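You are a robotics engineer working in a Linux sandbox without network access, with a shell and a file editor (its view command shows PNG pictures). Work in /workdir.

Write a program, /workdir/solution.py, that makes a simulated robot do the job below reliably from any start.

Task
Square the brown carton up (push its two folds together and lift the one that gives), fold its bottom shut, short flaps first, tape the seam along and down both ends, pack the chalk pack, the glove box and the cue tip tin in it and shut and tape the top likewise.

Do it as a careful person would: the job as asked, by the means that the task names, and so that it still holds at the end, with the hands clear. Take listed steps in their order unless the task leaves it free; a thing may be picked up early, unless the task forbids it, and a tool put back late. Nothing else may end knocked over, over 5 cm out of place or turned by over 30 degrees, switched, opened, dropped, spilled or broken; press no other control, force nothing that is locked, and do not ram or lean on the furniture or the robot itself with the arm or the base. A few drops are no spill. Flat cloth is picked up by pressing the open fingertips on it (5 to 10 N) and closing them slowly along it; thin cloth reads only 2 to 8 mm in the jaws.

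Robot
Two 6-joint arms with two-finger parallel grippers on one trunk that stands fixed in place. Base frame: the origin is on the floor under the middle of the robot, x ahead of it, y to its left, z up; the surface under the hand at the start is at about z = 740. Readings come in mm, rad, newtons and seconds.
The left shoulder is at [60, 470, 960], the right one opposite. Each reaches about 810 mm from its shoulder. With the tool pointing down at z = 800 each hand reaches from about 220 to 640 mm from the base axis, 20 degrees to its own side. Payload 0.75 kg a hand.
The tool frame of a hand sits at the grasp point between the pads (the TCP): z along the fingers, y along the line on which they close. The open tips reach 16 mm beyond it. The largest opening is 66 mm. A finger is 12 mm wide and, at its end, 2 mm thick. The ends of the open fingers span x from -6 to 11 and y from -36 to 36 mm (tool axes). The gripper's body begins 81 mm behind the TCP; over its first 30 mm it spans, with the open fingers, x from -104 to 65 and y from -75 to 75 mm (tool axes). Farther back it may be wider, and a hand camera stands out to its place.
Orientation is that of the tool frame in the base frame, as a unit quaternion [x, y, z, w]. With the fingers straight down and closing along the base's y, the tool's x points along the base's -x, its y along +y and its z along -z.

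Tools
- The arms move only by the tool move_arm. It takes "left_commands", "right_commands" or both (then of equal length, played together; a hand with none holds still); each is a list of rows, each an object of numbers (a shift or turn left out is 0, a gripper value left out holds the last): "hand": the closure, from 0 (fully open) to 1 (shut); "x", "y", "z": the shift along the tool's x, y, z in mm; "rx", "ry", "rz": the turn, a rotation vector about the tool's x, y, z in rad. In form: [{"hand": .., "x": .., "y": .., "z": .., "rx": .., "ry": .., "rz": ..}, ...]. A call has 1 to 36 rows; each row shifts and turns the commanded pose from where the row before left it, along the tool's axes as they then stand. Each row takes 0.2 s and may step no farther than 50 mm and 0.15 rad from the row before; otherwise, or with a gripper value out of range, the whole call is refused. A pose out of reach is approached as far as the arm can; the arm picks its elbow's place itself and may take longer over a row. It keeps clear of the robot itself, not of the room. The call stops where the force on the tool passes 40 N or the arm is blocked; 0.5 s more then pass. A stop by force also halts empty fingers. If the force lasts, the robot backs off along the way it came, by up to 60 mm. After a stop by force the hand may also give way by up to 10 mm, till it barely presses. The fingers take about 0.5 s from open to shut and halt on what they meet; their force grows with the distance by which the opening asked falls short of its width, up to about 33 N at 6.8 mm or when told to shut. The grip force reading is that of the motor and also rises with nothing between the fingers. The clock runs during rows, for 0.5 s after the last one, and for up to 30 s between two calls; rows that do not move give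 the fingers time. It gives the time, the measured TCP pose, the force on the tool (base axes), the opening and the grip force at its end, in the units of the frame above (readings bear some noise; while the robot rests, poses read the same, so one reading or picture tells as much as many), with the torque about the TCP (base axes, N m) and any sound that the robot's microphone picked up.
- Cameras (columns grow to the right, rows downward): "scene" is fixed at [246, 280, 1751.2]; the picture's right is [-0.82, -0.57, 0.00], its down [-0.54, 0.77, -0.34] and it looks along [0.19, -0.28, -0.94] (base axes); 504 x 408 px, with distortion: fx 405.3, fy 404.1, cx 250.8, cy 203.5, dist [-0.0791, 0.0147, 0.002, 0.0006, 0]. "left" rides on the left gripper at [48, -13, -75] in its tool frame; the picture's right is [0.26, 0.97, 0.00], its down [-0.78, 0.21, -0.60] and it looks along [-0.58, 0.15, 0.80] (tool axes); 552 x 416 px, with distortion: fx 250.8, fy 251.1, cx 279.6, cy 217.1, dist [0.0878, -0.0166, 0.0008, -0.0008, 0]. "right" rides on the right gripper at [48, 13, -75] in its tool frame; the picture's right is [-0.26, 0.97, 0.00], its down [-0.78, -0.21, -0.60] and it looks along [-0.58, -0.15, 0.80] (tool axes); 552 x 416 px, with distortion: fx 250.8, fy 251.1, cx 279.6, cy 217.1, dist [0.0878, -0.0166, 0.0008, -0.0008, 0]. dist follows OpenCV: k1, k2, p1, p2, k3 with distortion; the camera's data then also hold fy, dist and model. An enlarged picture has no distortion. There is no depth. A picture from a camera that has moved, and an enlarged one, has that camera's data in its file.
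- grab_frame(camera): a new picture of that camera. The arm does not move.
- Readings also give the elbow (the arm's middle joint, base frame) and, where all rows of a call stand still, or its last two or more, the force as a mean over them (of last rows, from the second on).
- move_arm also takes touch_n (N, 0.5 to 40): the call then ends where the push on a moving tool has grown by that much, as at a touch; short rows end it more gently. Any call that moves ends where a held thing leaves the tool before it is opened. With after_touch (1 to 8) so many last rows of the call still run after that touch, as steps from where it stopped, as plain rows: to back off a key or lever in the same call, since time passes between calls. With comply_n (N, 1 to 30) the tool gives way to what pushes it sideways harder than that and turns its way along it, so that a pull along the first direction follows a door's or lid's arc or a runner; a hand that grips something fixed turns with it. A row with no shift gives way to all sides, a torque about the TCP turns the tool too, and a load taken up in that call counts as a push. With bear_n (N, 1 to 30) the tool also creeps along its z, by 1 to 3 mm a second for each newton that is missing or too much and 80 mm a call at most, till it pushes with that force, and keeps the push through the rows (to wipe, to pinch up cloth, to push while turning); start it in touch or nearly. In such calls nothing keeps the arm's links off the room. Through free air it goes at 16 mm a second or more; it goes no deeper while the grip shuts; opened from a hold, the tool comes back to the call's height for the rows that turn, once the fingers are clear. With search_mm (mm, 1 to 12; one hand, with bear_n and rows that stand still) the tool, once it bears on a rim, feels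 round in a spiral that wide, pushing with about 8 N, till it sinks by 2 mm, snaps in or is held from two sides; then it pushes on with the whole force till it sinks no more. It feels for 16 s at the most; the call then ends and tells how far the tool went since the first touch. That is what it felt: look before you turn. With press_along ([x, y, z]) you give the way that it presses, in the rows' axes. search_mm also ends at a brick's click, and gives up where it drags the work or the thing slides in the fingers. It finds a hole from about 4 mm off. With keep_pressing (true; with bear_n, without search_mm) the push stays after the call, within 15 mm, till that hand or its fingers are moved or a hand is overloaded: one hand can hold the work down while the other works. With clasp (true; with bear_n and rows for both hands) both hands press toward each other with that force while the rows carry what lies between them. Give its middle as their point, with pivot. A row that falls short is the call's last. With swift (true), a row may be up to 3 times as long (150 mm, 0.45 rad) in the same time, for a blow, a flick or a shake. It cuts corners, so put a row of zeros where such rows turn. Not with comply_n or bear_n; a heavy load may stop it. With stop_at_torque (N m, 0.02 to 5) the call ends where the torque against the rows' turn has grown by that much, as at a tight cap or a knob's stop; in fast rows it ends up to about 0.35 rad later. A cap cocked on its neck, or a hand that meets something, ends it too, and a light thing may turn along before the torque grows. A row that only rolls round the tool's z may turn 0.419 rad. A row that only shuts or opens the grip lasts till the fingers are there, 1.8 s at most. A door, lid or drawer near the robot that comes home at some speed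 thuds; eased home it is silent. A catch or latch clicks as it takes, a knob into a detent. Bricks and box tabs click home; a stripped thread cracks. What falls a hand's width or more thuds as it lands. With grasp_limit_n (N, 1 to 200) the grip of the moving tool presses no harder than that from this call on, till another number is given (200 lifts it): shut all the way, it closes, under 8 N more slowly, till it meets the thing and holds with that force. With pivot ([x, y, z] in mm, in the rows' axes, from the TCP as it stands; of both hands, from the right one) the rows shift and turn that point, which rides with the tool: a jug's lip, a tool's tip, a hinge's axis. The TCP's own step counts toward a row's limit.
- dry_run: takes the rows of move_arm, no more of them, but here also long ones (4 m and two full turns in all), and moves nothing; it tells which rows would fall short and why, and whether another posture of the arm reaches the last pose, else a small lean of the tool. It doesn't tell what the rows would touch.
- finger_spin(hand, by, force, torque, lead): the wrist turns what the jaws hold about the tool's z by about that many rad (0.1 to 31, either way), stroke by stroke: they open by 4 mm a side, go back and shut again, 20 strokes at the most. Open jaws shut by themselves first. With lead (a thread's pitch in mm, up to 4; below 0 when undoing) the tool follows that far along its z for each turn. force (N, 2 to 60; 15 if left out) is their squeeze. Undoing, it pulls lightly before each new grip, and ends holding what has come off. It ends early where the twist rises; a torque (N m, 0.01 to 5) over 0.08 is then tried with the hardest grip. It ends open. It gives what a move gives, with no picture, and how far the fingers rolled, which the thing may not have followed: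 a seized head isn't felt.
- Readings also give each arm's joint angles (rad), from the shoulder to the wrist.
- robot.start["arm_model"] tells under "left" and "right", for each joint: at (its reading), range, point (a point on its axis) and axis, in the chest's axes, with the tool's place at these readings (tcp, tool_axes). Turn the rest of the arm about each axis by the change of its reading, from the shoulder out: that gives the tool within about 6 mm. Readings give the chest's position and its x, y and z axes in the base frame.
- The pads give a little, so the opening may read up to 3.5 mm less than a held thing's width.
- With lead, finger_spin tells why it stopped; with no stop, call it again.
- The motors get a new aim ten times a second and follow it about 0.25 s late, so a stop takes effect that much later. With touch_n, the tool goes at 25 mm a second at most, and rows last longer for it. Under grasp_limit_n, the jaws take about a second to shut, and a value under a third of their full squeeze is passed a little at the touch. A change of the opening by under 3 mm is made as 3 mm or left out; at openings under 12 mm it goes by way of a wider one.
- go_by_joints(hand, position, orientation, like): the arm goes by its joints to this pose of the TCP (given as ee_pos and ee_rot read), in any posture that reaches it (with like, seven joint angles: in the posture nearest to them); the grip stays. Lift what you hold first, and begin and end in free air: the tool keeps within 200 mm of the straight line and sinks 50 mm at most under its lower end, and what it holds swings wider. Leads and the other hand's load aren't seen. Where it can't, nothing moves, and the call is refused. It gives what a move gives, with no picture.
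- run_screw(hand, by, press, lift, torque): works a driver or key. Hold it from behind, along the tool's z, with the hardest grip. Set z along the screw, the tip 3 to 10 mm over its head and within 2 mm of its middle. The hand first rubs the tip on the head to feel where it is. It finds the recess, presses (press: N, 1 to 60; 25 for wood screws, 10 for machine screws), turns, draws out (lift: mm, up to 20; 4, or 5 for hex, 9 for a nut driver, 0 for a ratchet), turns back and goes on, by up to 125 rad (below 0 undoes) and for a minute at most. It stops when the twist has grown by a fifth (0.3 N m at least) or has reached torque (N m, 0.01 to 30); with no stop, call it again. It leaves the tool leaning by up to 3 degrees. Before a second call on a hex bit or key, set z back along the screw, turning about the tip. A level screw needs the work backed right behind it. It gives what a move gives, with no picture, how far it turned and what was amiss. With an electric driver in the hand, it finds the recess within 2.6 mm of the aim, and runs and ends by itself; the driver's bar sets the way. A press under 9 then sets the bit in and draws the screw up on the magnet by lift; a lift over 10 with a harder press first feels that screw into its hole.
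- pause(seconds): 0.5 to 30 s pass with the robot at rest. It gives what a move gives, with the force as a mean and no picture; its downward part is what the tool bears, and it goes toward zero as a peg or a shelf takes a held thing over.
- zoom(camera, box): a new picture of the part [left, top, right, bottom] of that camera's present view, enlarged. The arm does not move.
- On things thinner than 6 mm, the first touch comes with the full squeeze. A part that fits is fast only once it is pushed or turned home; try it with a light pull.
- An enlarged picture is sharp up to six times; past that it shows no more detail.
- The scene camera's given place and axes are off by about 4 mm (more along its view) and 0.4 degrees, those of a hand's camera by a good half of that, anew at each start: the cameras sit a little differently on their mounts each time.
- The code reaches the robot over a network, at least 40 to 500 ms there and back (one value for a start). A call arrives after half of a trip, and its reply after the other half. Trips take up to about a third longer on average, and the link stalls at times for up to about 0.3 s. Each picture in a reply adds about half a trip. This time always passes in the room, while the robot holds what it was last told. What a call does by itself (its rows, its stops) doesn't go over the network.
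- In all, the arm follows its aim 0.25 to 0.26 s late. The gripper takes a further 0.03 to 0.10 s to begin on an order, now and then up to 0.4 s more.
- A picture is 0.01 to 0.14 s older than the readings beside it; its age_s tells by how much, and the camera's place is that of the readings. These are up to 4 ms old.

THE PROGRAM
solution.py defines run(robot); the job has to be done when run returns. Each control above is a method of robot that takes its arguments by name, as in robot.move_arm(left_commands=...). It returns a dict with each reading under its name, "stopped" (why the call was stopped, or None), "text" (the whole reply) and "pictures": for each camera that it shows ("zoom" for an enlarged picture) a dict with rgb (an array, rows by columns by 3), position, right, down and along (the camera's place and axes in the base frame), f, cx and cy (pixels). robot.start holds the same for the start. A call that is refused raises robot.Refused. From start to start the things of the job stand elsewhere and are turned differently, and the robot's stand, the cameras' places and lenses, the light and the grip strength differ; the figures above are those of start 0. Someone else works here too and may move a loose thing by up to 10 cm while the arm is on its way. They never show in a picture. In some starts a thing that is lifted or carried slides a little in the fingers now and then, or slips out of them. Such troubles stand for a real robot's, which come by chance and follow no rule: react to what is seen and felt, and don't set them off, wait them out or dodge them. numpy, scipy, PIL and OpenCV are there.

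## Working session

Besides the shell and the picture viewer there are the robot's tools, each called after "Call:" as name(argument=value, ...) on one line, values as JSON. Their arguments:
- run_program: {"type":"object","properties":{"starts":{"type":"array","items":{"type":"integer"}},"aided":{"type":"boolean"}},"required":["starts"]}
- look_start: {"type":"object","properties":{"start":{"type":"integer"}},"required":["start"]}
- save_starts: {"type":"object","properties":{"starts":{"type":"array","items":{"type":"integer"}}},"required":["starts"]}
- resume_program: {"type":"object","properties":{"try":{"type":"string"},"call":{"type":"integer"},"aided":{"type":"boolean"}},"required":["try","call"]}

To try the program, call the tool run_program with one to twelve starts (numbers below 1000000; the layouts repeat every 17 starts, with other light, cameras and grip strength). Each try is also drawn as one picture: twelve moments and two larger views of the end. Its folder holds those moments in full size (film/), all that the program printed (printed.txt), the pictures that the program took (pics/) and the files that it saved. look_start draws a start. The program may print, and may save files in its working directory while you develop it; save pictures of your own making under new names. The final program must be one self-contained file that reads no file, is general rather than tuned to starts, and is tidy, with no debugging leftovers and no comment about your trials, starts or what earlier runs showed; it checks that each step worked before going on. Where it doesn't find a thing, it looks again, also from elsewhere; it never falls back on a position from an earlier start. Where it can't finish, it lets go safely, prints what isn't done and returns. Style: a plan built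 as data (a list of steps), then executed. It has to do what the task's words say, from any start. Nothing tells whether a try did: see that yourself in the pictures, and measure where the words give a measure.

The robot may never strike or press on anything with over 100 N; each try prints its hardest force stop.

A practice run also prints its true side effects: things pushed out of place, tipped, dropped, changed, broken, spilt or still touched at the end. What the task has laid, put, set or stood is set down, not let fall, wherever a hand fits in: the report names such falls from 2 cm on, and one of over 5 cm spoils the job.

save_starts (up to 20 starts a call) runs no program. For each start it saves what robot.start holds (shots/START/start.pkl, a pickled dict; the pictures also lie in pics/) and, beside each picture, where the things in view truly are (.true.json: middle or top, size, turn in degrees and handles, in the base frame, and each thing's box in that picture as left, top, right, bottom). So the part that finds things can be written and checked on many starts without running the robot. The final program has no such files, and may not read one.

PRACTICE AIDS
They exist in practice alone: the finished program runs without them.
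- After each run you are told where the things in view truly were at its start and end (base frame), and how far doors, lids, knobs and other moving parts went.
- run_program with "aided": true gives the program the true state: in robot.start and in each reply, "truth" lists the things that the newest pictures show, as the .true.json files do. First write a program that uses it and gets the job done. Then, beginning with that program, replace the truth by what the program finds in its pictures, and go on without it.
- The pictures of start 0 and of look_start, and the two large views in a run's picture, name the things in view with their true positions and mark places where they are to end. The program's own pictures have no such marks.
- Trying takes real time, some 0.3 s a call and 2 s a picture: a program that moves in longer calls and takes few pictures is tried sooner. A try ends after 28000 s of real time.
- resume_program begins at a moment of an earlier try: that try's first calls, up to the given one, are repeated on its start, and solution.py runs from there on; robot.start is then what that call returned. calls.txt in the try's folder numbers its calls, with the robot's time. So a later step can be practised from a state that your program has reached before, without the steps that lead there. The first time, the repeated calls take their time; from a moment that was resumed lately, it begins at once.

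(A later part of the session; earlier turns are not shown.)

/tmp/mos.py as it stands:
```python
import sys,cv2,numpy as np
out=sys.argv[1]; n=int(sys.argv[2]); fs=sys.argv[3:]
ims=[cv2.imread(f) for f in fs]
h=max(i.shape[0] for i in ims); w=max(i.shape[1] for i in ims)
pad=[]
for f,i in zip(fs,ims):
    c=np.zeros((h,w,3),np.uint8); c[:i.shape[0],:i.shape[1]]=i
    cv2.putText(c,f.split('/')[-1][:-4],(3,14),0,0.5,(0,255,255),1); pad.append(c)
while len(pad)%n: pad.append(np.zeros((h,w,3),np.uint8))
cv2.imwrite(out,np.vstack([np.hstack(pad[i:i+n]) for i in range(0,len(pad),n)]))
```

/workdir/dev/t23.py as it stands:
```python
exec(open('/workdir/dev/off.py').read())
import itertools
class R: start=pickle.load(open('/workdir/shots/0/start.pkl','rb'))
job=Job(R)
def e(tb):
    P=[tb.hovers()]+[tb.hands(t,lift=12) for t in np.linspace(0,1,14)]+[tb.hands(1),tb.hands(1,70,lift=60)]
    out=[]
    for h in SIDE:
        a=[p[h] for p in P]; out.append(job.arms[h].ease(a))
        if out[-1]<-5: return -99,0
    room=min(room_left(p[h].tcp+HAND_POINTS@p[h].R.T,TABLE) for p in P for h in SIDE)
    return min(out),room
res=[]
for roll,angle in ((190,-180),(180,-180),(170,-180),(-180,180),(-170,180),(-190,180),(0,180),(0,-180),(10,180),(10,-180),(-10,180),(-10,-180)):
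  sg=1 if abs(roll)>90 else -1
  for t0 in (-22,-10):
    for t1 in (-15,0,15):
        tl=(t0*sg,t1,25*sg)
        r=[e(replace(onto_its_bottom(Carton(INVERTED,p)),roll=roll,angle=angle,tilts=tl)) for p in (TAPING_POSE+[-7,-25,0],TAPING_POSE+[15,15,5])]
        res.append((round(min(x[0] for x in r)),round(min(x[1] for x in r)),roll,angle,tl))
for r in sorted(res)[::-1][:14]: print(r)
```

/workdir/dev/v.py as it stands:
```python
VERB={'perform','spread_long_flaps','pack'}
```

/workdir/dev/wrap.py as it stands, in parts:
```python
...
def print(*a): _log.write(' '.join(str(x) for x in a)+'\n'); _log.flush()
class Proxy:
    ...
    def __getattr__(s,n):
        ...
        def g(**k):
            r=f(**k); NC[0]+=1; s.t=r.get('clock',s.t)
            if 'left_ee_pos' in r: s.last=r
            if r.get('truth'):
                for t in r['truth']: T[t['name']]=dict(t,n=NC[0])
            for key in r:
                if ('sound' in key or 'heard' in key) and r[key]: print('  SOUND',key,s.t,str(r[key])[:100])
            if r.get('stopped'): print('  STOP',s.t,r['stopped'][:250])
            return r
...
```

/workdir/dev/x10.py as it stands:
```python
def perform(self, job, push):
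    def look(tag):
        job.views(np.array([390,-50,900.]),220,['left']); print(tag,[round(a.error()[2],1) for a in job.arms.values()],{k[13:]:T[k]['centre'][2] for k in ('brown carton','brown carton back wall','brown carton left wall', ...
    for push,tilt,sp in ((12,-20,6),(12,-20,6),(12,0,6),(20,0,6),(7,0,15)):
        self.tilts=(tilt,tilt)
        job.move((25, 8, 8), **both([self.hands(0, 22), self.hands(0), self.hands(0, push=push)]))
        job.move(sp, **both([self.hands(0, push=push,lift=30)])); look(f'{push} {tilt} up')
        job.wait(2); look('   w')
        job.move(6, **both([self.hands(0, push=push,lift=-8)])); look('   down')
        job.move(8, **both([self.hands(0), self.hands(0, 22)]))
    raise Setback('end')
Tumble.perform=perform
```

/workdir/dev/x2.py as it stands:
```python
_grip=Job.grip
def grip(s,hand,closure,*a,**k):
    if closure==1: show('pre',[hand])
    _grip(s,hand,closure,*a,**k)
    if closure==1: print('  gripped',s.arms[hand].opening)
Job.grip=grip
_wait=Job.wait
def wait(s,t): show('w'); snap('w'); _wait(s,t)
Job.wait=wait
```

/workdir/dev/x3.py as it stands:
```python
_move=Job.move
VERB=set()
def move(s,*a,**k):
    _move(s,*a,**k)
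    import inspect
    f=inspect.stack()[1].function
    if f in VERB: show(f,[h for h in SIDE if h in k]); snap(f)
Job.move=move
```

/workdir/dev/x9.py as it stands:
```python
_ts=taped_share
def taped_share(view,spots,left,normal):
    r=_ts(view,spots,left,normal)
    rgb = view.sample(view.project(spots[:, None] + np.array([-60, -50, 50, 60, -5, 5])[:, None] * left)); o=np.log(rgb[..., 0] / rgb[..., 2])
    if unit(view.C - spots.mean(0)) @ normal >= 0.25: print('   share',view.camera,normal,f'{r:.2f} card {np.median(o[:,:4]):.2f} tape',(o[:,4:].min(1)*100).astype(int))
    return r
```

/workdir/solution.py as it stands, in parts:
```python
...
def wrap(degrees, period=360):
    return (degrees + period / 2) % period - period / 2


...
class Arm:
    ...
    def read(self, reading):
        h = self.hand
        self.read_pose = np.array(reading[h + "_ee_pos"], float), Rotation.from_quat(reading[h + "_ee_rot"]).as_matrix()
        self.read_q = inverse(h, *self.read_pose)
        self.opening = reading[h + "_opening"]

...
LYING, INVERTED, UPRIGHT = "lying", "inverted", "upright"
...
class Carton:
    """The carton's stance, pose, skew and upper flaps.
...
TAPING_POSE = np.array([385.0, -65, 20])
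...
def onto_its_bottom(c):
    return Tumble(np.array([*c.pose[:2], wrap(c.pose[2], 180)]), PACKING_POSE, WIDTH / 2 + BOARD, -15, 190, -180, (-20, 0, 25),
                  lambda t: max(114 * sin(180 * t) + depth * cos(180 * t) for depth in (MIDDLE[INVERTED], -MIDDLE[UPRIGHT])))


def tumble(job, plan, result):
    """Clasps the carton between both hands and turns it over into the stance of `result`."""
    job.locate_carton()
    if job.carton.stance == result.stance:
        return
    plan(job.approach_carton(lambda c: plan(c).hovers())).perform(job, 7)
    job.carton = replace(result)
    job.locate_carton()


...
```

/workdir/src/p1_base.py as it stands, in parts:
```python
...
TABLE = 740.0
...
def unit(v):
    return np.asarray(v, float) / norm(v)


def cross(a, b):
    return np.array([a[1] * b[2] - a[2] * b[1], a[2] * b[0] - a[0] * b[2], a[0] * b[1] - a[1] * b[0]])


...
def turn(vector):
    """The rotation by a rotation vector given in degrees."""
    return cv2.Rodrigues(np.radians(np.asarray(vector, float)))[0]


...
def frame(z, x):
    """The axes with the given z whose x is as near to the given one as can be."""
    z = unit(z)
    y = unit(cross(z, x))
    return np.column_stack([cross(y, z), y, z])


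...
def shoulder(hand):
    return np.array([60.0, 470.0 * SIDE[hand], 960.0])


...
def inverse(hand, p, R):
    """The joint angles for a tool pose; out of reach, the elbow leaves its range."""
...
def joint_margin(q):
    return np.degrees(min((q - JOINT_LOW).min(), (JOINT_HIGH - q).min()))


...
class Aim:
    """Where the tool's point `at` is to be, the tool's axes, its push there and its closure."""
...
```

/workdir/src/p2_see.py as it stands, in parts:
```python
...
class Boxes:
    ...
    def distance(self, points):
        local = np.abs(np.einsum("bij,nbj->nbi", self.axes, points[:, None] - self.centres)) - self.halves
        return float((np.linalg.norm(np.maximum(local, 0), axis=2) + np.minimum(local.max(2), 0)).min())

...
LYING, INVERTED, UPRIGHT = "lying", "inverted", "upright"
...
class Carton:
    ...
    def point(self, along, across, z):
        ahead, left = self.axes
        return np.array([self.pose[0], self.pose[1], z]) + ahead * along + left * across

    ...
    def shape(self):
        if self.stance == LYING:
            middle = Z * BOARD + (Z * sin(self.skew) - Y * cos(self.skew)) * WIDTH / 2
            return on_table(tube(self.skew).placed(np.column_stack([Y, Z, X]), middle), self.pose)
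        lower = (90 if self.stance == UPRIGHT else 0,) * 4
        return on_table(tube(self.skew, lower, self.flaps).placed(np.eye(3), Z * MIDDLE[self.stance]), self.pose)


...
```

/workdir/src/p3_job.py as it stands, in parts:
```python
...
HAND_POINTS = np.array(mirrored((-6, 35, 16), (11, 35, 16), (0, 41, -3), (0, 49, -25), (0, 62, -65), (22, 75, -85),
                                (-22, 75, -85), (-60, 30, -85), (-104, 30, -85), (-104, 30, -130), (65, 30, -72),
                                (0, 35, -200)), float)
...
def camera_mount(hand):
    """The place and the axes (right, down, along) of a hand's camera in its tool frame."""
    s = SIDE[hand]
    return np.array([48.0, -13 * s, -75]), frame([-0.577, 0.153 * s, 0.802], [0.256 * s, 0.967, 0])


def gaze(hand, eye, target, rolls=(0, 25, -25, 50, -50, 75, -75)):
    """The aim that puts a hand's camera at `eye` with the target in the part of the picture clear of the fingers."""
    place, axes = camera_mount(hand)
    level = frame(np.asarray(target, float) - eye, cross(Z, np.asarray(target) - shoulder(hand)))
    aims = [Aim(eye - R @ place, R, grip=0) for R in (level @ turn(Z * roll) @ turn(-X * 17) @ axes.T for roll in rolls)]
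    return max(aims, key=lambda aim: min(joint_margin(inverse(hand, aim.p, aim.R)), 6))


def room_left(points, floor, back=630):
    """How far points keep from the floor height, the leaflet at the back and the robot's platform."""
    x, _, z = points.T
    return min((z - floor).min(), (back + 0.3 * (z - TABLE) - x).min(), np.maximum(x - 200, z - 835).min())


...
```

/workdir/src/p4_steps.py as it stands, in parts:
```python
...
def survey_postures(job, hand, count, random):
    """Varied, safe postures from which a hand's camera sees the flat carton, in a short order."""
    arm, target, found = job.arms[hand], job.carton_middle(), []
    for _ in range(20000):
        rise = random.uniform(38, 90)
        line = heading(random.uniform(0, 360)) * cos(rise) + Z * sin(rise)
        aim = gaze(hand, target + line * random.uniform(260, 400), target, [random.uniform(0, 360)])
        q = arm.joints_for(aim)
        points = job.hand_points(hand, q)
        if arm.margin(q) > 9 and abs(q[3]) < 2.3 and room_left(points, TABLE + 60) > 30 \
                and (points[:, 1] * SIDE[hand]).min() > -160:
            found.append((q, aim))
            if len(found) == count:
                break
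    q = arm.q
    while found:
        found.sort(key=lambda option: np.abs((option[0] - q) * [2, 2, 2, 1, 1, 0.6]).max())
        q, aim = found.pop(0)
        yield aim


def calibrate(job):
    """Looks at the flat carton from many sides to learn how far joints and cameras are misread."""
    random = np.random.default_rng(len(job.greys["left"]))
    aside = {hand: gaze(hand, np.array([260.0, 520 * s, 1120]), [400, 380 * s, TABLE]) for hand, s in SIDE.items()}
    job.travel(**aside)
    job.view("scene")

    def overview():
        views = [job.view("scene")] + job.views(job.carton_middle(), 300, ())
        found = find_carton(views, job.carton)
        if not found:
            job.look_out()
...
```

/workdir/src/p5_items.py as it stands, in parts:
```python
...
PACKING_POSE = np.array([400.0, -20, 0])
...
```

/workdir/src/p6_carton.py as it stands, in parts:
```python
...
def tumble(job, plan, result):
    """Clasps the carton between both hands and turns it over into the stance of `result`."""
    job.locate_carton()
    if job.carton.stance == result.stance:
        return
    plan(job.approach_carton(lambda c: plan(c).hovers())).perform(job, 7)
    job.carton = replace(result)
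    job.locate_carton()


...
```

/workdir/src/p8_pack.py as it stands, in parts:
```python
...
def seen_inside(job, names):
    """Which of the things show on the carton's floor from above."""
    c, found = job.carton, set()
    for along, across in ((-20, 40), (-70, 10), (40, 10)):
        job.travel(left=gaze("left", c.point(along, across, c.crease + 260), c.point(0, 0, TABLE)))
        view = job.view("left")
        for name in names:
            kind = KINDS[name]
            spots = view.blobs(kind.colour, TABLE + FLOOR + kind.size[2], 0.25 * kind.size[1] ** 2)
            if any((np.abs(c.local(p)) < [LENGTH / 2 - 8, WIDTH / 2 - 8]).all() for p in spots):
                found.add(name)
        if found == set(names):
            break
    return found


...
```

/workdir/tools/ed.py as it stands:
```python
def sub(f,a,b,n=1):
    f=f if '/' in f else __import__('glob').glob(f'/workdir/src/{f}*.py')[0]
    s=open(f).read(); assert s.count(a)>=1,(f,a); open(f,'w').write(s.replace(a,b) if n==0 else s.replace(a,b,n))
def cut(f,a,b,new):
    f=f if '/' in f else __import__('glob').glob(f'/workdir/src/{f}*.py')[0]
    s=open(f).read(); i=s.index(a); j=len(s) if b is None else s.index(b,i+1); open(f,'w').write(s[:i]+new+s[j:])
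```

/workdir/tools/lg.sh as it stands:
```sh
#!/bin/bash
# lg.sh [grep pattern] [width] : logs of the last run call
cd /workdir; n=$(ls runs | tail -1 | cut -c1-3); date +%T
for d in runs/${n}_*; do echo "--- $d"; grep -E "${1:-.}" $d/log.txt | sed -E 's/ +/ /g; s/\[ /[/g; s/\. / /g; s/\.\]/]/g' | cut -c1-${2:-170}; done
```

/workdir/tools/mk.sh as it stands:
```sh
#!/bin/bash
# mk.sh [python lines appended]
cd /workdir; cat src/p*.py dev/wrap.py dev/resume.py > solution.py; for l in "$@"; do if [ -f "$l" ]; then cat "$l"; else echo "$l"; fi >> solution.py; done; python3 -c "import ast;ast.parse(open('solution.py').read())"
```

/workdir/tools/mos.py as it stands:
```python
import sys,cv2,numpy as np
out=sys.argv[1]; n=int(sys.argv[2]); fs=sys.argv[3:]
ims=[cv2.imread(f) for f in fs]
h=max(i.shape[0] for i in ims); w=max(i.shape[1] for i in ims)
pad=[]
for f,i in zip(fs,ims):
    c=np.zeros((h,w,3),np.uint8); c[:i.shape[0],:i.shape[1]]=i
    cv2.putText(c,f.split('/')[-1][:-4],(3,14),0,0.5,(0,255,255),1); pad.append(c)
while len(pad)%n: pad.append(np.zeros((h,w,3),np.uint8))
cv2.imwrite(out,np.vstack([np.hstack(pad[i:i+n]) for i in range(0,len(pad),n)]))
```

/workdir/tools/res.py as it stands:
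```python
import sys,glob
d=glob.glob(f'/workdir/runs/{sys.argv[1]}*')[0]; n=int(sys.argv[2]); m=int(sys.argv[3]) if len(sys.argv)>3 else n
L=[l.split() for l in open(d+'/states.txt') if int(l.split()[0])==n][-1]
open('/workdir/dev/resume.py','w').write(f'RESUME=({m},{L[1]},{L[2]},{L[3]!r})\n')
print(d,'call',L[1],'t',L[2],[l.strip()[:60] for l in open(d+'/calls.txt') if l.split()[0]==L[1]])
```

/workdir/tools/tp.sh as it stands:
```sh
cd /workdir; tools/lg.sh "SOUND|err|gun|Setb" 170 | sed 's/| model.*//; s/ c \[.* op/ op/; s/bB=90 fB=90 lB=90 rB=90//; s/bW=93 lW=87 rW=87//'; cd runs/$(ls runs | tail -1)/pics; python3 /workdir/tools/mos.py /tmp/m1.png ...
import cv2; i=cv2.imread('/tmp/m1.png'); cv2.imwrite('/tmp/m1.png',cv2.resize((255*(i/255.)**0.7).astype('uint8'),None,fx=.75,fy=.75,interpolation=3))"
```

```bash
cd /workdir && ls runs/054_start14; grep -c . runs/054_start14/calls.txt; python3 - <<'E'
exec(open('/workdir/tools/ed.py').read())
sub('/workdir/dev/wrap.py',"            if r.get('stopped')","            if n!='grab_frame' and n!='zoom': open('texts.txt','a').write(f\"#{NC[0]} {n} {r.get('text','').splitlines()[0][:400]}\\n\")\n            if r.get('stopped')")
s=open('/workdir/dev/t23.py').read(); s=s[:s.index('res=[]')]+'''res=[]
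for roll,angle in ((190,-180),(180,-180),(200,-180),(170,-180),(-180,180),(-170,180),(-190,180)):
  for t0 in (4,):
    for t1 in (4,15,25):
      for ab in (5,15):
        tl=(t0,t1,25)
        r=[e(replace(onto_its_bottom(Carton(INVERTED,p)),roll=roll,angle=angle,tilts=tl,above=ab)) for p in (TAPING_POSE+[-7,-25,0],TAPING_POSE+[15,15,5])]
        res.append((round(min(x[0] for x in r)),round(min(x[1] for x in r)),roll,angle,tl,ab))
for r in sorted(res)[::-1][:14]: print(r)
'''
open('/workdir/dev/t23.py','w').write(s)
E
python3 dev/t23.py; tools/mk.sh dev/x10.py; sed -i 's/((12,-20,6),(12,-20,6),(12,0,6),(20,0,6),(7,0,15))/((12,0,6),(12,0,6))/' solution.py
```

```text
calls.txt
film
film.png
log.txt
pics
printed.txt
solution.py
states.txt
views.txt
329
(11, 26, 180, -180, (4, 25, 25), 5)
(11, 26, 180, -180, (4, 15, 25), 5)
(11, 26, 180, -180, (4, 4, 25), 5)
(11, 16, 180, -180, (4, 25, 25), 15)
(11, 16, 180, -180, (4, 15, 25), 15)
(11, 16, 180, -180, (4, 4, 25), 15)
(10, 21, 190, -180, (4, 25, 25), 5)
(10, 21, 190, -180, (4, 15, 25), 5)
(10, 21, 190, -180, (4, 4, 25), 5)
(10, 21, 170, -180, (4, 25, 25), 5)
(10, 21, 170, -180, (4, 15, 25), 5)
(10, 21, 170, -180, (4, 4, 25), 5)
(10, 11, 190, -180, (4, 25, 25), 15)
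(10, 11, 190, -180, (4, 15, 25), 15)
```

Call:
resume_program(try="049_start14", call=265, aided=true)

```text
start 14: the program ran to its end; ended at 439 s after 17 calls; force stops 1, the hardest at 40 N; side effects: carton is still touched; carton back is still touched; picture: runs/055_start14/film.png
truly, at the start (base frame, mm): brown carton middle [351.0, -79.0, 742.0], turned -67.0 degrees; chalk pack middle [354.0, 232.0, 753.0], turned -168.0 degrees; brown carton inside top [310.0, -96.0, 818.0], turned -67.0 degrees; glove box middle [481.0, 130.0, 756.0], turned 114.0 degrees; cue tip tin middle [527.0, -5.0, 752.0], turned 6.0 degrees; brown carton front bottom flap middle [269.0, -113.0, 742.0], turned to 0.0 degrees (shut 90.0, open 0.0); brown carton left bottom flap middle [260.0, -79.0, 748.0], turned to 0.0 degrees (shut 90.0, open 0.0); brown carton left wall middle [338.0, -47.0, 748.0], turned to 2.0 degrees (shut 90.0, open 0.0); brown carton back wall middle [409.0, -218.0, 751.0], turned to 178.0 degrees (shut 90.0, open 0.0); brown carton back bottom flap middle [327.0, -252.0, 751.0], turned to 0.0 degrees (shut 90.0, open 0.0); brown carton left top flap middle [416.0, -14.0, 748.0], turned to 0.0 degrees (shut 90.0, open 0.0); brown carton front top flap middle [434.0, -45.0, 742.0], turned to 0.0 degrees (shut 90.0, open 0.0); brown carton right bottom flap middle [344.0, -283.0, 744.0], turned to -0.0 degrees (shut 90.0, open 0.0); brown carton right wall middle [423.0, -250.0, 744.0], turned to 2.0 degrees (shut 90.0, open 0.0); brown carton back top flap middle [491.0, -184.0, 751.0], turned to 0.0 degrees (shut 90.0, open 0.0); brown carton right top flap middle [501.0, -218.0, 744.0], turned to -0.0 degrees (shut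 90.0, open 0.0)
truly, at the end (base frame, mm): brown carton middle [404.0, -163.0, 868.0], turned 21.0 degrees; chalk pack middle [354.0, 232.0, 753.0], turned -168.0 degrees; brown carton inside top [377.0, -91.0, 913.0], turned 21.0 degrees; brown carton back wall middle [356.0, -17.0, 869.0], turned to 92.6 degrees (shut 90.0, open 0.0); brown carton back top flap middle [356.0, -17.0, 780.0], turned to 1.2 degrees (shut 90.0, open 0.0); brown carton front top flap middle [404.0, -161.0, 779.0], turned to 0.9 degrees (shut 90.0, open 0.0); brown carton front bottom flap middle [391.0, -127.0, 918.0], turned to 90.2 degrees (shut 90.0, open 0.0); brown carton back bottom flap middle [370.0, -53.0, 919.0], turned to 90.3 degrees (shut 90.0, open 0.0); brown carton left bottom flap middle [312.0, -117.0, 915.0], turned to 90.0 degrees (shut 90.0, open 0.0); brown carton right wall middle [485.0, -50.0, 868.0], turned to 87.4 degrees (shut 90.0, open 0.0); brown carton left wall middle [275.0, -129.0, 868.0], turned to 87.4 degrees (shut 90.0, open 0.0); brown carton right top flap middle [485.0, -50.0, 783.0], turned to -0.0 degrees (shut 90.0, open 0.0); brown carton left top flap middle [275.0, -128.0, 783.0], turned to -0.0 degrees (shut 90.0, open 0.0); leaflet middle [736.0, -53.0, 873.0], turned -91.0 degrees; red tape gun middle [547.0, -499.0, 769.0], turned -10.0 degrees
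truly, parts that move: brown carton front bottom flap turns from 90 (shut) to 0 (open) degrees: 0 at the start, 0 to 90.3 on the way, 90.2 at the end; brown carton left bottom flap turns from 90 (shut) to 0 (open) degrees: 0 at the start, 0 to 90.2 on the way, 90 at the end; brown carton left wall turns from 90 (shut) to 0 (open) degrees: 2 at the start, 2 to 87.4 on the way, 87.4 at the end; brown carton back wall turns from 90 (shut) to 0 (open) degrees: 178 at the start, 92.6 to 178 on the way, 92.6 at the end; brown carton back bottom flap turns from 90 (shut) to 0 (open) degrees: 0 at the start, 0 to 90.3 on the way, 90.3 at the end; brown carton left top flap turns from 90 (shut) to 0 (open) degrees: 0 at the start, 0 to 0 on the way, -0 at the end; brown carton front top flap turns from 90 (shut) to 0 (open) degrees: 0 at the start, 0 to 0.9 on the way, 0.9 at the end; brown carton right bottom flap turns from 90 (shut) to 0 (open) degrees: -0 at the start, -0 to 90 on the way, 90 at the end
```

```bash
cd /workdir && tools/lg.sh "up|down| w " 200 | sed 's/np.float64//g'; cat runs/055*/texts.txt | cut -c1-300
```

```text
15:56:58
--- runs/055_start14
12 0 up [(-3.9), (-1.3)] {'': 893.0, 'back wall': 889.0, 'left wall': 891.0, 'right wall': 891.0}
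 w [(-3.9), (-1.0)] {'': 893.0, 'back wall': 889.0, 'left wall': 891.0, 'right wall': 891.0}
#267 move_arm clock: 420.9
#271 move_arm clock: 428.7
#275 move_arm clock: 431.8
#276 move_arm clock: 433.4
#279 pause clock: 436.2
#282 move_arm clock: 438.9
```

```bash
cd /workdir && python3 - <<'E'
exec(open('/workdir/tools/ed.py').read())
cut('/workdir/dev/wrap.py',"            if n!='grab_frame'","            if r.get('stopped')","""            odd=[l for l in r.get('text','').splitlines() if l.strip() and l.split(':')[0] not in r and 'picture' not in l[:30]]
            if odd: open('texts.txt','a').write(f"#{NC[0]} {n} {' | '.join(odd)[:600]}\\n")
""")
sub('p6',"-15, 190, -180, (-20, 0, 25)","5, 180, -180, (4, 15, 25)")
sub('p6','.perform(job, 7)','.perform(job, 10)')
E
tools/mk.sh dev/x10.py; sed -i 's/^def perform(self, job, push):/&\n    self.above=-15; self.roll=190/; s/,(7,0,15))/)/' solution.py
```

```text
(no output)
```

Call:
resume_program(try="049_start14", call=265, aided=true)

```text
start 14: the program ran to its end; ended at 461 s after 39 calls; force stops 1, the hardest at 40 N; side effects: carton is still touched; carton back is still touched; picture: runs/056_start14/film.png
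truly, at the start (base frame, mm): brown carton middle [351.0, -79.0, 742.0], turned -67.0 degrees; chalk pack middle [354.0, 232.0, 753.0], turned -168.0 degrees; brown carton inside top [310.0, -96.0, 818.0], turned -67.0 degrees; glove box middle [481.0, 130.0, 756.0], turned 114.0 degrees; cue tip tin middle [527.0, -5.0, 752.0], turned 6.0 degrees; brown carton front bottom flap middle [269.0, -113.0, 742.0], turned to 0.0 degrees (shut 90.0, open 0.0); brown carton left bottom flap middle [260.0, -79.0, 748.0], turned to 0.0 degrees (shut 90.0, open 0.0); brown carton left wall middle [338.0, -47.0, 748.0], turned to 2.0 degrees (shut 90.0, open 0.0); brown carton back wall middle [409.0, -218.0, 751.0], turned to 178.0 degrees (shut 90.0, open 0.0); brown carton back bottom flap middle [327.0, -252.0, 751.0], turned to 0.0 degrees (shut 90.0, open 0.0); brown carton left top flap middle [416.0, -14.0, 748.0], turned to 0.0 degrees (shut 90.0, open 0.0); brown carton front top flap middle [434.0, -45.0, 742.0], turned to 0.0 degrees (shut 90.0, open 0.0); brown carton right bottom flap middle [344.0, -283.0, 744.0], turned to -0.0 degrees (shut 90.0, open 0.0); brown carton right wall middle [423.0, -250.0, 744.0], turned to 2.0 degrees (shut 90.0, open 0.0); brown carton back top flap middle [491.0, -184.0, 751.0], turned to 0.0 degrees (shut 90.0, open 0.0); brown carton right top flap middle [501.0, -218.0, 744.0], turned to -0.0 degrees (shut 90.0, open 0.0)
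truly, at the end (base frame, mm): brown carton middle [404.0, -163.0, 867.0], turned 21.0 degrees; chalk pack middle [354.0, 232.0, 753.0], turned -168.0 degrees; brown carton inside top [376.0, -91.0, 913.0], turned 21.0 degrees; brown carton back wall middle [355.0, -17.0, 869.0], turned to 92.6 degrees (shut 90.0, open 0.0); brown carton back top flap middle [355.0, -17.0, 780.0], turned to 0.8 degrees (shut 90.0, open 0.0); brown carton front top flap middle [403.0, -162.0, 779.0], turned to 0.8 degrees (shut 90.0, open 0.0); brown carton front bottom flap middle [390.0, -128.0, 918.0], turned to 90.2 degrees (shut 90.0, open 0.0); brown carton back bottom flap middle [369.0, -53.0, 919.0], turned to 90.1 degrees (shut 90.0, open 0.0); brown carton left bottom flap middle [311.0, -118.0, 915.0], turned to 89.9 degrees (shut 90.0, open 0.0); brown carton left wall middle [275.0, -130.0, 868.0], turned to 87.4 degrees (shut 90.0, open 0.0); brown carton right top flap middle [483.0, -50.0, 783.0], turned to -0.0 degrees (shut 90.0, open 0.0); brown carton left top flap middle [274.0, -129.0, 783.0], turned to -0.0 degrees (shut 90.0, open 0.0); leaflet middle [736.0, -53.0, 873.0], turned -91.0 degrees; red tape gun middle [547.0, -499.0, 769.0], turned -10.0 degrees
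truly, parts that move: brown carton front bottom flap turns from 90 (shut) to 0 (open) degrees: 0 at the start, 0 to 90.3 on the way, 90.2 at the end; brown carton left bottom flap turns from 90 (shut) to 0 (open) degrees: 0 at the start, 0 to 90.2 on the way, 89.9 at the end; brown carton left wall turns from 90 (shut) to 0 (open) degrees: 2 at the start, 2 to 87.4 on the way, 87.4 at the end; brown carton back wall turns from 90 (shut) to 0 (open) degrees: 178 at the start, 92.6 to 178 on the way, 92.6 at the end; brown carton back bottom flap turns from 90 (shut) to 0 (open) degrees: 0 at the start, 0 to 90.3 on the way, 90.1 at the end; brown carton left top flap turns from 90 (shut) to 0 (open) degrees: 0 at the start, 0 to 0 on the way, -0 at the end; brown carton front top flap turns from 90 (shut) to 0 (open) degrees: 0 at the start, 0 to 0.9 on the way, 0.8 at the end; brown carton right bottom flap turns from 90 (shut) to 0 (open) degrees: -0 at the start, -0 to 90 on the way, 90 at the end
```

```bash
cd /workdir && tools/lg.sh "up|down| w |STOP" 60 | sed 's/np.float64//g'; cat runs/056*/texts.txt | cut -d' ' -f2- | cut -c1-400 | sort | uniq -c | sort -rn | head
```

```text
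15:59:23
--- runs/056_start14
12 -20 up [(-4.3), (0.1)] {'': 867.0, 'b
 w [(-4.5), (0.4)] {'': 868.0, 'back wal
 down [(-1.3), (2.1)] {'': 867.0, 'back 
12 -20 up [(-3.9), (-0.4)] {'': 867.0, '
 w [(-3.9), (0.3)] {'': 867.0, 'back wal
 down [(-2.4), (3.7)] {'': 868.0, 'back 
12 0 up [(-4.7), (-0.4)] {'': 893.0, 'ba
 w [(-4.5), (-0.1)] {'': 894.0, 'back wa
 STOP 460.8 stopped in row 7 (left hand): the force on the tcat: 'runs/056*/texts.txt': No such file or directory
```

```bash
cd /workdir && tools/mk.sh dev/x2.py dev/x3.py dev/v.py dev/x9.py; cat > tools/l.sh <<'E'
cd /workdir; tools/lg.sh "${1:-.}" ${2:-190} | sed -E 's/bB=9. fB=9. lB=(9.|89) rB=(9.|89)//; s/bW=9. lW=8. rW=8.//; s/np.float64//g; s/ +/ /g; s/spread_long_flaps/spread/'
E
chmod +x tools/l.sh
```

```text
(no output)
```

Call:
resume_program(try="049_start14", call=265, aided=true)

```text
start 14: the program ran to its end; ended at 524 s after 71 calls; force stops 0; side effects: none; picture: runs/057_start14/film.png
truly, at the start (base frame, mm): brown carton middle [351.0, -79.0, 742.0], turned -67.0 degrees; chalk pack middle [354.0, 232.0, 753.0], turned -168.0 degrees; brown carton inside top [310.0, -96.0, 818.0], turned -67.0 degrees; glove box middle [481.0, 130.0, 756.0], turned 114.0 degrees; cue tip tin middle [527.0, -5.0, 752.0], turned 6.0 degrees; brown carton front bottom flap middle [269.0, -113.0, 742.0], turned to 0.0 degrees (shut 90.0, open 0.0); brown carton left bottom flap middle [260.0, -79.0, 748.0], turned to 0.0 degrees (shut 90.0, open 0.0); brown carton left wall middle [338.0, -47.0, 748.0], turned to 2.0 degrees (shut 90.0, open 0.0); brown carton back wall middle [409.0, -218.0, 751.0], turned to 178.0 degrees (shut 90.0, open 0.0); brown carton back bottom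 flap middle [327.0, -252.0, 751.0], turned to 0.0 degrees (shut 90.0, open 0.0); brown carton left top flap middle [416.0, -14.0, 748.0], turned to 0.0 degrees (shut 90.0, open 0.0); brown carton front top flap middle [434.0, -45.0, 742.0], turned to 0.0 degrees (shut 90.0, open 0.0); brown carton right bottom flap middle [344.0, -283.0, 744.0], turned to -0.0 degrees (shut 90.0, open 0.0); brown carton right wall middle [423.0, -250.0, 744.0], turned to 2.0 degrees (shut 90.0, open 0.0); brown carton back top flap middle [491.0, -184.0, 751.0], turned to 0.0 degrees (shut 90.0, open 0.0); brown carton right top flap middle [501.0, -218.0, 744.0], turned to -0.0 degrees (shut 90.0, open 0.0)
truly, at the end (base frame, mm): brown carton middle [402.0, -90.0, 792.0], turned 179.0 degrees; chalk pack middle [373.0, -26.0, 759.0], turned 87.0 degrees; glove box middle [494.0, 218.0, 756.0], turned 120.0 degrees; cue tip tin middle [524.0, 337.0, 752.0], turned -9.0 degrees; brown carton front top flap middle [402.0, -105.0, 878.0], turned to -24.1 degrees (shut 90.0, open 0.0); brown carton left top flap middle [511.0, -14.0, 877.0], turned to 0.1 degrees (shut 90.0, open 0.0); brown carton right top flap middle [288.0, -11.0, 877.0], turned to -0.1 degrees (shut 90.0, open 0.0); brown carton back top flap middle [398.0, 78.0, 879.0], turned to -21.7 degrees (shut 90.0, open 0.0); brown carton back wall middle [398.0, 64.0, 792.0], turned to 92.6 degrees (shut 90.0, open 0.0); brown carton left wall middle [512.0, -14.0, 792.0], turned to 87.4 degrees (shut 90.0, open 0.0); brown carton right wall middle [288.0, -11.0, 792.0], turned to 87.4 degrees (shut 90.0, open 0.0); brown carton front bottom flap middle [402.0, -52.0, 742.0], turned to 90.2 degrees (shut 90.0, open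 0.0); brown carton left bottom flap middle [473.0, -16.0, 746.0], turned to 89.9 degrees (shut 90.0, open 0.0); brown carton back bottom flap middle [397.0, 26.0, 742.0], turned to 90.1 degrees (shut 90.0, open 0.0); brown carton right bottom flap middle [326.0, -10.0, 746.0], turned to 89.8 degrees (shut 90.0, open 0.0); leaflet middle [736.0, -53.0, 873.0], turned -91.0 degrees
truly, parts that move: brown carton front bottom flap turns from 90 (shut) to 0 (open) degrees: 0 at the start, 0 to 90.3 on the way, 90.2 at the end; brown carton left bottom flap turns from 90 (shut) to 0 (open) degrees: 0 at the start, 0 to 90.2 on the way, 89.9 at the end; brown carton left wall turns from 90 (shut) to 0 (open) degrees: 2 at the start, 2 to 87.4 on the way, 87.4 at the end; brown carton back wall turns from 90 (shut) to 0 (open) degrees: 178 at the start, 92.6 to 178 on the way, 92.6 at the end; brown carton back bottom flap turns from 90 (shut) to 0 (open) degrees: 0 at the start, 0 to 90.3 on the way, 90.1 at the end; brown carton left top flap turns from 90 (shut) to 0 (open) degrees: 0 at the start, 0 to 0.1 on the way, 0.1 at the end; brown carton front top flap turns from 90 (shut) to 0 (open) degrees: 0 at the start, -45.9 to 1.1 on the way, -24.1 at the end; brown carton right bottom flap turns from 90 (shut) to 0 (open) degrees: -0 at the start, -0 to 90 on the way, 89.8 at the end
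```

```bash
cd /workdir && tools/l.sh
```

```text
16:02:31
--- runs/057_start14
== 9 stand it on its bottom t=418 #266
 carton #270 [378.1 -89.4 20.5 92.6 90 90 90 90 ] n284 s0.94 d1.3 err [0.6 1 -0.5] 
 carton #274 [378 -89.6 20.4 92.6 90 90 90 90 ] n98 s0.93 d0.8 err [0.5 0.8 -0.6] bt=2 
 perform t=431 l aim[350.6 -15.8 871.2] err[1.7 -1.6 2.8] re0.4 F[-5.6 12.5 2.5] op59.0
 perform t=431 r aim[405.5 -162.9 871.2] err[2.5 2.3 0.9] re0.6 F[8.4 -8.4 -2.7] op0.0
 perform t=431 #276 [377.5 -91.3 21 ] tilt 90 bt=1 ft=1 
 perform t=443 l aim[400 58.5 799.5] err[-1 -1.7 1.8] re0.5 F[2.8 8.8 1.6] op59.0
 perform t=443 r aim[400 -98.5 799.5] err[3 -0 2.4] re0.1 F[3 -9.1 2 ] op0.0
 perform t=443 #279 [377 -21.2 -0 ] tilt 90 bB=90 fB=90 lB=90 bt=1 ft=1 
 perform t=446 l aim[400 128.5 847.5] err[-0.9 -2.4 -0.6] re0.8 F[4.1 -2.8 -4.1] op59.0
 perform t=446 r aim[400 -168.5 847.5] err[2.6 -0.8 0.5] re0.5 F[4.2 0.6 -4.1] op0.0
 perform t=446 #281 [376 -20.2 -0 ] tilt 90 bB=90 fB=90 lB=90 bt=1 ft=1 
 carton #285 [370.1 -21.1 0 87.6 4.5 1.3 2.9 -1.1] n286 s0.98 d1.2 err [-5.9 -0.9 0 ] bB=90 rB=90 bt=1 ft=1 
== 10 spread the top's long flaps t=451 #285
 carton #289 [370.3 -21.2 0 87.6 4.5 1.4 2.9 -1.1] n289 s0.98 d1.2 err [-5.7 -1 0 ] bB=90 rB=90 bt=1 ft=1 
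 carton #293 [368.6 -19.1 0.2 87.5 -0.1 0 2.7 -0.2] n210 s0.98 d1.4 err [-7.4 1.2 0.2] bt=1 ft=1 
 pre t=459 l aim[370.3 52.7 900.2] err[1.3 -1.1 1.4] re0.4 F[0.1 -1.5 2.4] op46.1
 gripped 2.5
 carton #302 [397.3 -16.3 -0.9 87.3 1.6 0.8 3.3 -1.7] n288 s0.95 d1.3 err [-6 0.9 0.1] bB=90 rB=90 bt=1 ft=1 
 carton #306 [397.2 -15 -0.5 87.7 2.2 -0 4.3 -2.8] n89 s0.84 d1.3 err [-6.1 2.2 0.5] bt=1 ft=1 
 spread t=480 l aim[399.1 101.9 871.2] err[-4.7 -9.4 7.8] re1.4 F[3.1 -9.1 6.5] op0.0
 spread t=480 r aim[395.5 -134.5 871.2] err[0 5.7 9.6] re1.6 F[1.1 6.4 5.3] op0.0
 spread t=480 #308 [401 -14.2 0 ] tilt 90 bt=-41 ft=-44 
 w t=480 l aim[399.1 101.9 871.2] err[-4.7 -9.4 7.8] re1.4 F[3.1 -9.1 6.5] op0.0
 w t=480 r aim[395.5 -134.5 871.2] err[0 5.7 9.6] re1.6 F[1.1 6.4 5.3] op0.0
 w t=480 #309 [401 -14.2 0 ] tilt 90 bt=-41 ft=-44 
 spread t=488 l aim[398.5 63 973.2] err[-0.7 1.2 -4.6] re0.7 F[0.2 0.4 -3.4] op0.0
 spread t=488 r aim[396.1 -95.7 973.2] err[2.1 -3.2 -2.2] re0.3 F[0.4 -0.2 -3.3] op0.0
 spread t=488 #312 [402.3 -12.3 -1 ] tilt 90 bt=-22 ft=-24 
 carton #316 [397.4 -11 -1.1 87.2 -24.1 0.7 -22.7 -1 ] n309 s0.94 d1.3 err [-4.9 1.3 -0.1] bB=90 rB=90 bt=-22 ft=-24 
== 11 pack the chalk pack t=494 #316
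 carton #319 [397.4 -11.1 -1.1 87.1 -24.2 0.8 -20.2 -0.7] n294 s0.94 d1.3 err [-5 1.2 -0.1] bB=90 rB=90 bt=-22 ft=-24 
 cue tip tin #322 [523.9 339.5 -0 ] n51 s1.00 d1.9 err [-0.1 2.5 0 ] 
 glove box #322 [494.1 217.8 -59.4] n76 s1.00 d1.8 err [0.1 -0.2 0.6] 
 chalk pack #322 [350.5 231.4 12.7] n101 s1.00 d1.5 err [-3.5 -0.6 0.7] 
 chalk pack #325 [351.3 229.9 12.7] n79 s1.00 d1.0 err [-2.7 -2.1 0.7] 
 pre t=504 l aim[367 233.5 763 ] err[0.3 -2.7 2.2] re0.8 F[-2.9 2.9 3.8] op65.9
 gripped 48.6
 carton #331 [396.1 -9.8 -1 87.3 -22.9 0.3 -26.4 0.5] n188 s0.96 d1.8 err [-6.3 2.4 0 ] bt=-22 ft=-24 
 pack t=518 l aim[368.7 -45.6 767 ] err[-1.7 0.9 3.4] re0.3 F[-4.7 7.1 8.1] op48.6
 pack t=518 #333 [403.3 -13.3 -1 ] tilt 90 bt=-22 ft=-24 
 pack t=523 l aim[396.7 -46.1 960 ] err[0.9 1.8 -5.8] re0.7 F[-1.1 -0.3 -2.2] op58.7
 pack t=523 #336 [403.3 -13.3 -1 ] tilt 90 bt=-22 ft=-24 
pack <seen_inside <travel <route 
EXC <run_path>.Setback: the left arm cannot reach [395 2 1019]
```

```bash
cd /workdir && cat > dev/t22.py <<'E'
exec(open('/workdir/dev/off.py').read())
for along,across,h in ((-20,40,200),(-20,70,200),(-20,70,170),(-60,50,190),(30,70,180),(-20,40,170),(-70,20,180),(40,40,170)):
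  o=''
  for pose in (PACKING_POSE,PACKING_POSE+[20,-25,0],PACKING_POSE+[-20,20,5]):
    c=Carton(UPRIGHT,pose,flaps=(-23,0,-23,0))
    a=gaze("left", c.point(along,across, c.crease + h), c.point(0, 0, TABLE)); pts=a.p+HAND_POINTS@a.R.T
    o+=f' L{joint_margin(inverse("left",a.p,a.R)):.0f}/{c.shape().distance(pts):.0f}'
  print(along,across,h,o)
E
python3 dev/t22.py;  tools/tp.sh 12 >/dev/null
```

```text
-20 40 200  L10/64 L-11/75 L29/62
-20 70 200  L11/56 L13/46 L9/61
-20 70 170  L20/46 L22/35 L19/51
-60 50 190  L16/36 L17/37 L15/47
30 70 180  L14/39 L-11/42 L16/47
-20 40 170  L19/53 L-11/65 L15/57
-70 20 180  L19/30 L6/49 L10/28
40 40 170  L-11/29 L-11/29 L11/52
```

View /tmp/m1.png

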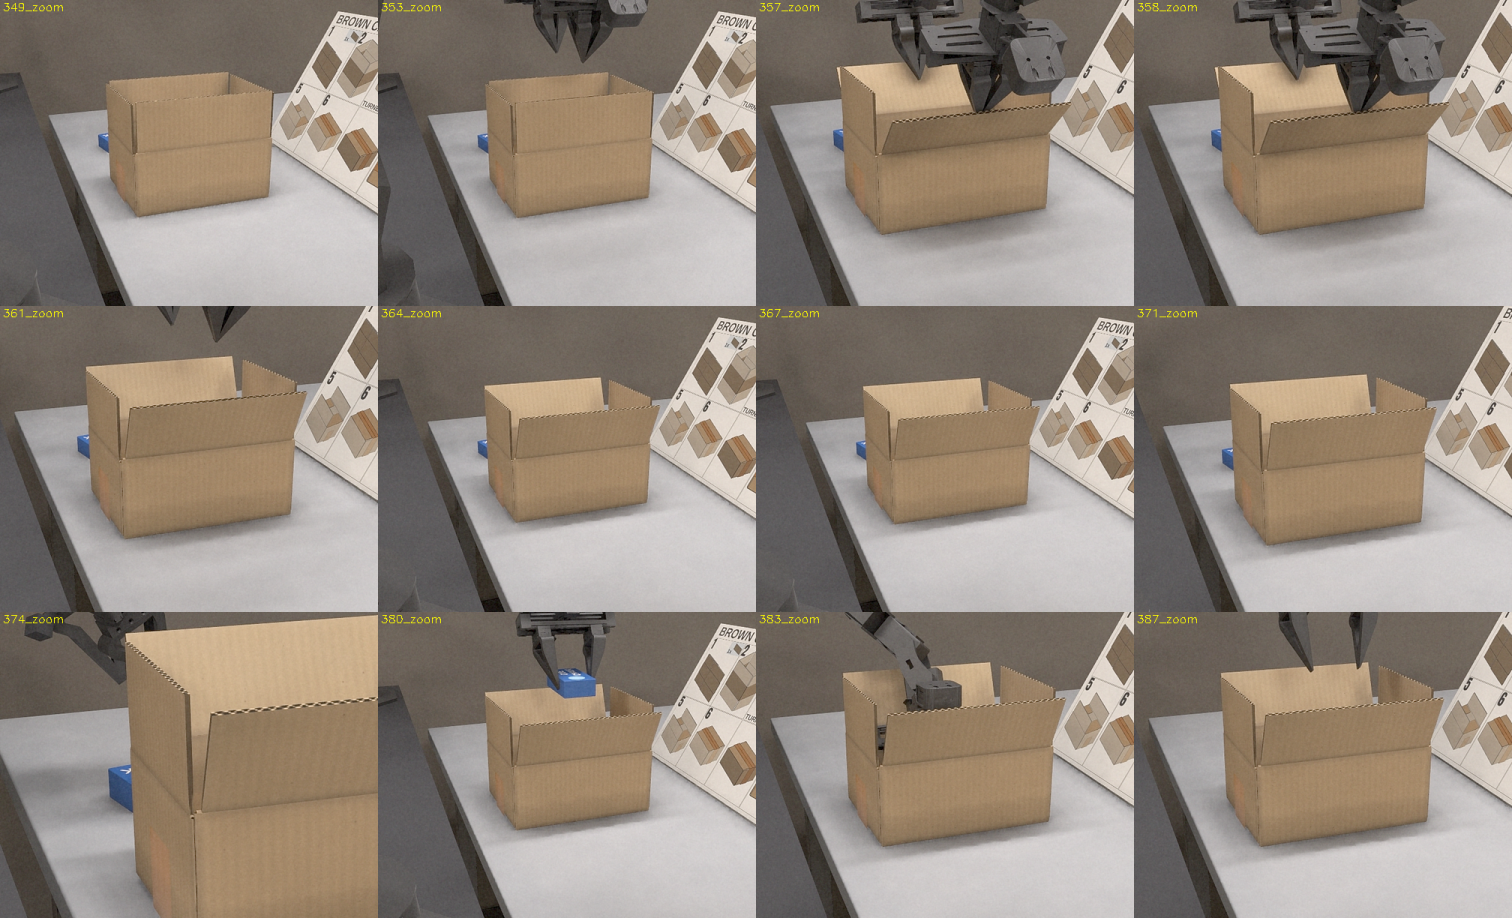

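```bash
cd /workdir && python3 - <<'E'
exec(open('/workdir/tools/ed.py').read())
cut('p3','def gaze(','def room_left','''def camera_aim(hand, eye, target, roll):
    """The aim that puts a hand's camera at `eye` with the target in the part of the picture clear of the fingers."""
    place, axes = camera_mount(hand)
    R = frame(target - eye, cross(Z, target - shoulder(hand))) @ turn(Z * roll) @ turn(-X * 17) @ axes.T
    return Aim(eye - R @ place, R, grip=0)


def gaze(hand, eye, target):
    """An aim within reach that looks at the target from about `eye`."""
    homewards = unit((shoulder(hand) - eye) * [1, 1, 0])
    aims = [camera_aim(hand, eye + homewards * back, target, roll)
            for back in (0, 25, 50, 80) for roll in (0, 25, -25, 50, -50, 75, -75)]
    return max(aims, key=lambda aim: min(joint_margin(inverse(hand, aim.p, aim.R)), 6))


''')
sub('p4',"gaze(hand, target + line * random.uniform(260, 400), target, [random.uniform(0, 360)])","camera_aim(hand, target + line * random.uniform(260, 400), target, random.uniform(0, 360))")
sub('p4',"[400, 380 * s, TABLE])","np.array([400, 380 * s, TABLE]))")
sub('p8',"((-20, 40), (-70, 10), (40, 10))","((-15, 60), (-60, 30), (30, 60))")
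sub('p8',"c.crease + 260","c.crease + 190")
sub('p6',"    job.carton = replace(result)\n","    job.carton = replace(result, skew=90.0)\n")
E
python3 tools/res.py 057 11; echo "VERB={'pack','lay_tape'}" > dev/v.py;  tools/mk.sh dev/x2.py dev/x3.py dev/v.py dev/x9.py
```

```text
/workdir/runs/057_start14 call 316 t 493.9 ['316 494.2 s grab_frame']
```

Call:
resume_program(try="057_start14", call=316, aided=true)

```text
start 14: the program ran to its end; ended at 603 s after 79 calls; force stops 0; side effects: away tips is still touched; picture: runs/058_start14/film.png
truly, at the start (base frame, mm): brown carton middle [351.0, -79.0, 742.0], turned -67.0 degrees; chalk pack middle [354.0, 232.0, 753.0], turned -168.0 degrees; brown carton inside top [310.0, -96.0, 818.0], turned -67.0 degrees; glove box middle [481.0, 130.0, 756.0], turned 114.0 degrees; cue tip tin middle [527.0, -5.0, 752.0], turned 6.0 degrees; brown carton front bottom flap middle [269.0, -113.0, 742.0], turned to 0.0 degrees (shut 90.0, open 0.0); brown carton left bottom flap middle [260.0, -79.0, 748.0], turned to 0.0 degrees (shut 90.0, open 0.0); brown carton left wall middle [338.0, -47.0, 748.0], turned to 2.0 degrees (shut 90.0, open 0.0); brown carton back wall middle [409.0, -218.0, 751.0], turned to 178.0 degrees (shut 90.0, open 0.0); brown carton back bottom flap middle [327.0, -252.0, 751.0], turned to 0.0 degrees (shut 90.0, open 0.0); brown carton left top flap middle [416.0, -14.0, 748.0], turned to 0.0 degrees (shut 90.0, open 0.0); brown carton front top flap middle [434.0, -45.0, 742.0], turned to 0.0 degrees (shut 90.0, open 0.0); brown carton right bottom flap middle [344.0, -283.0, 744.0], turned to -0.0 degrees (shut 90.0, open 0.0); brown carton right wall middle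 [423.0, -250.0, 744.0], turned to 2.0 degrees (shut 90.0, open 0.0); brown carton back top flap middle [491.0, -184.0, 751.0], turned to 0.0 degrees (shut 90.0, open 0.0); brown carton right top flap middle [501.0, -218.0, 744.0], turned to -0.0 degrees (shut 90.0, open 0.0)
truly, at the end (base frame, mm): brown carton middle [401.0, -100.0, 792.0], turned 179.0 degrees; chalk pack middle [373.0, -35.0, 759.0], turned 88.0 degrees; glove box middle [431.0, -38.0, 762.0], turned 91.0 degrees; cue tip tin middle [399.0, -45.0, 945.0], turned -56.0 degrees; brown carton front top flap middle [401.0, -115.0, 878.0], turned to -24.0 degrees (shut 90.0, open 0.0); brown carton right top flap middle [288.0, -20.0, 877.0], turned to -0.1 degrees (shut 90.0, open 0.0); brown carton left top flap middle [513.0, -25.0, 877.0], turned to -1.4 degrees (shut 90.0, open 0.0); brown carton back top flap middle [399.0, 68.0, 879.0], turned to -21.8 degrees (shut 90.0, open 0.0); brown carton back wall middle [399.0, 54.0, 792.0], turned to 92.6 degrees (shut 90.0, open 0.0); brown carton right wall middle [288.0, -20.0, 792.0], turned to 87.4 degrees (shut 90.0, open 0.0); brown carton left wall middle [512.0, -26.0, 792.0], turned to 87.4 degrees (shut 90.0, open 0.0); brown carton front bottom flap middle [402.0, -62.0, 742.0], turned to 90.1 degrees (shut 90.0, open 0.0); brown carton back bottom flap middle [398.0, 16.0, 742.0], turned to 90.0 degrees (shut 90.0, open 0.0); brown carton left bottom flap middle [474.0, -26.0, 745.0], turned to 89.8 degrees (shut 90.0, open 0.0); brown carton right bottom flap middle [327.0, -20.0, 745.0], turned to 89.7 degrees (shut 90.0, open 0.0); leaflet middle [736.0, -53.0, 873.0], turned -91.0 degrees
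truly, parts that move: brown carton front bottom flap turns from 90 (shut) to 0 (open) degrees: 0 at the start, 0 to 90.3 on the way, 90.1 at the end; brown carton left bottom flap turns from 90 (shut) to 0 (open) degrees: 0 at the start, 0 to 90.2 on the way, 89.8 at the end; brown carton left wall turns from 90 (shut) to 0 (open) degrees: 2 at the start, 2 to 87.4 on the way, 87.4 at the end; brown carton back wall turns from 90 (shut) to 0 (open) degrees: 178 at the start, 92.6 to 178 on the way, 92.6 at the end; brown carton back bottom flap turns from 90 (shut) to 0 (open) degrees: 0 at the start, 0 to 90.3 on the way, 90 at the end; brown carton left top flap turns from 90 (shut) to 0 (open) degrees: 0 at the start, -1.9 to 0.1 on the way, -1.4 at the end; brown carton front top flap turns from 90 (shut) to 0 (open) degrees: 0 at the start, -45.9 to 1.1 on the way, -24 at the end; brown carton right bottom flap turns from 90 (shut) to 0 (open) degrees: -0 at the start, -0 to 90 on the way, 89.7 at the end
```

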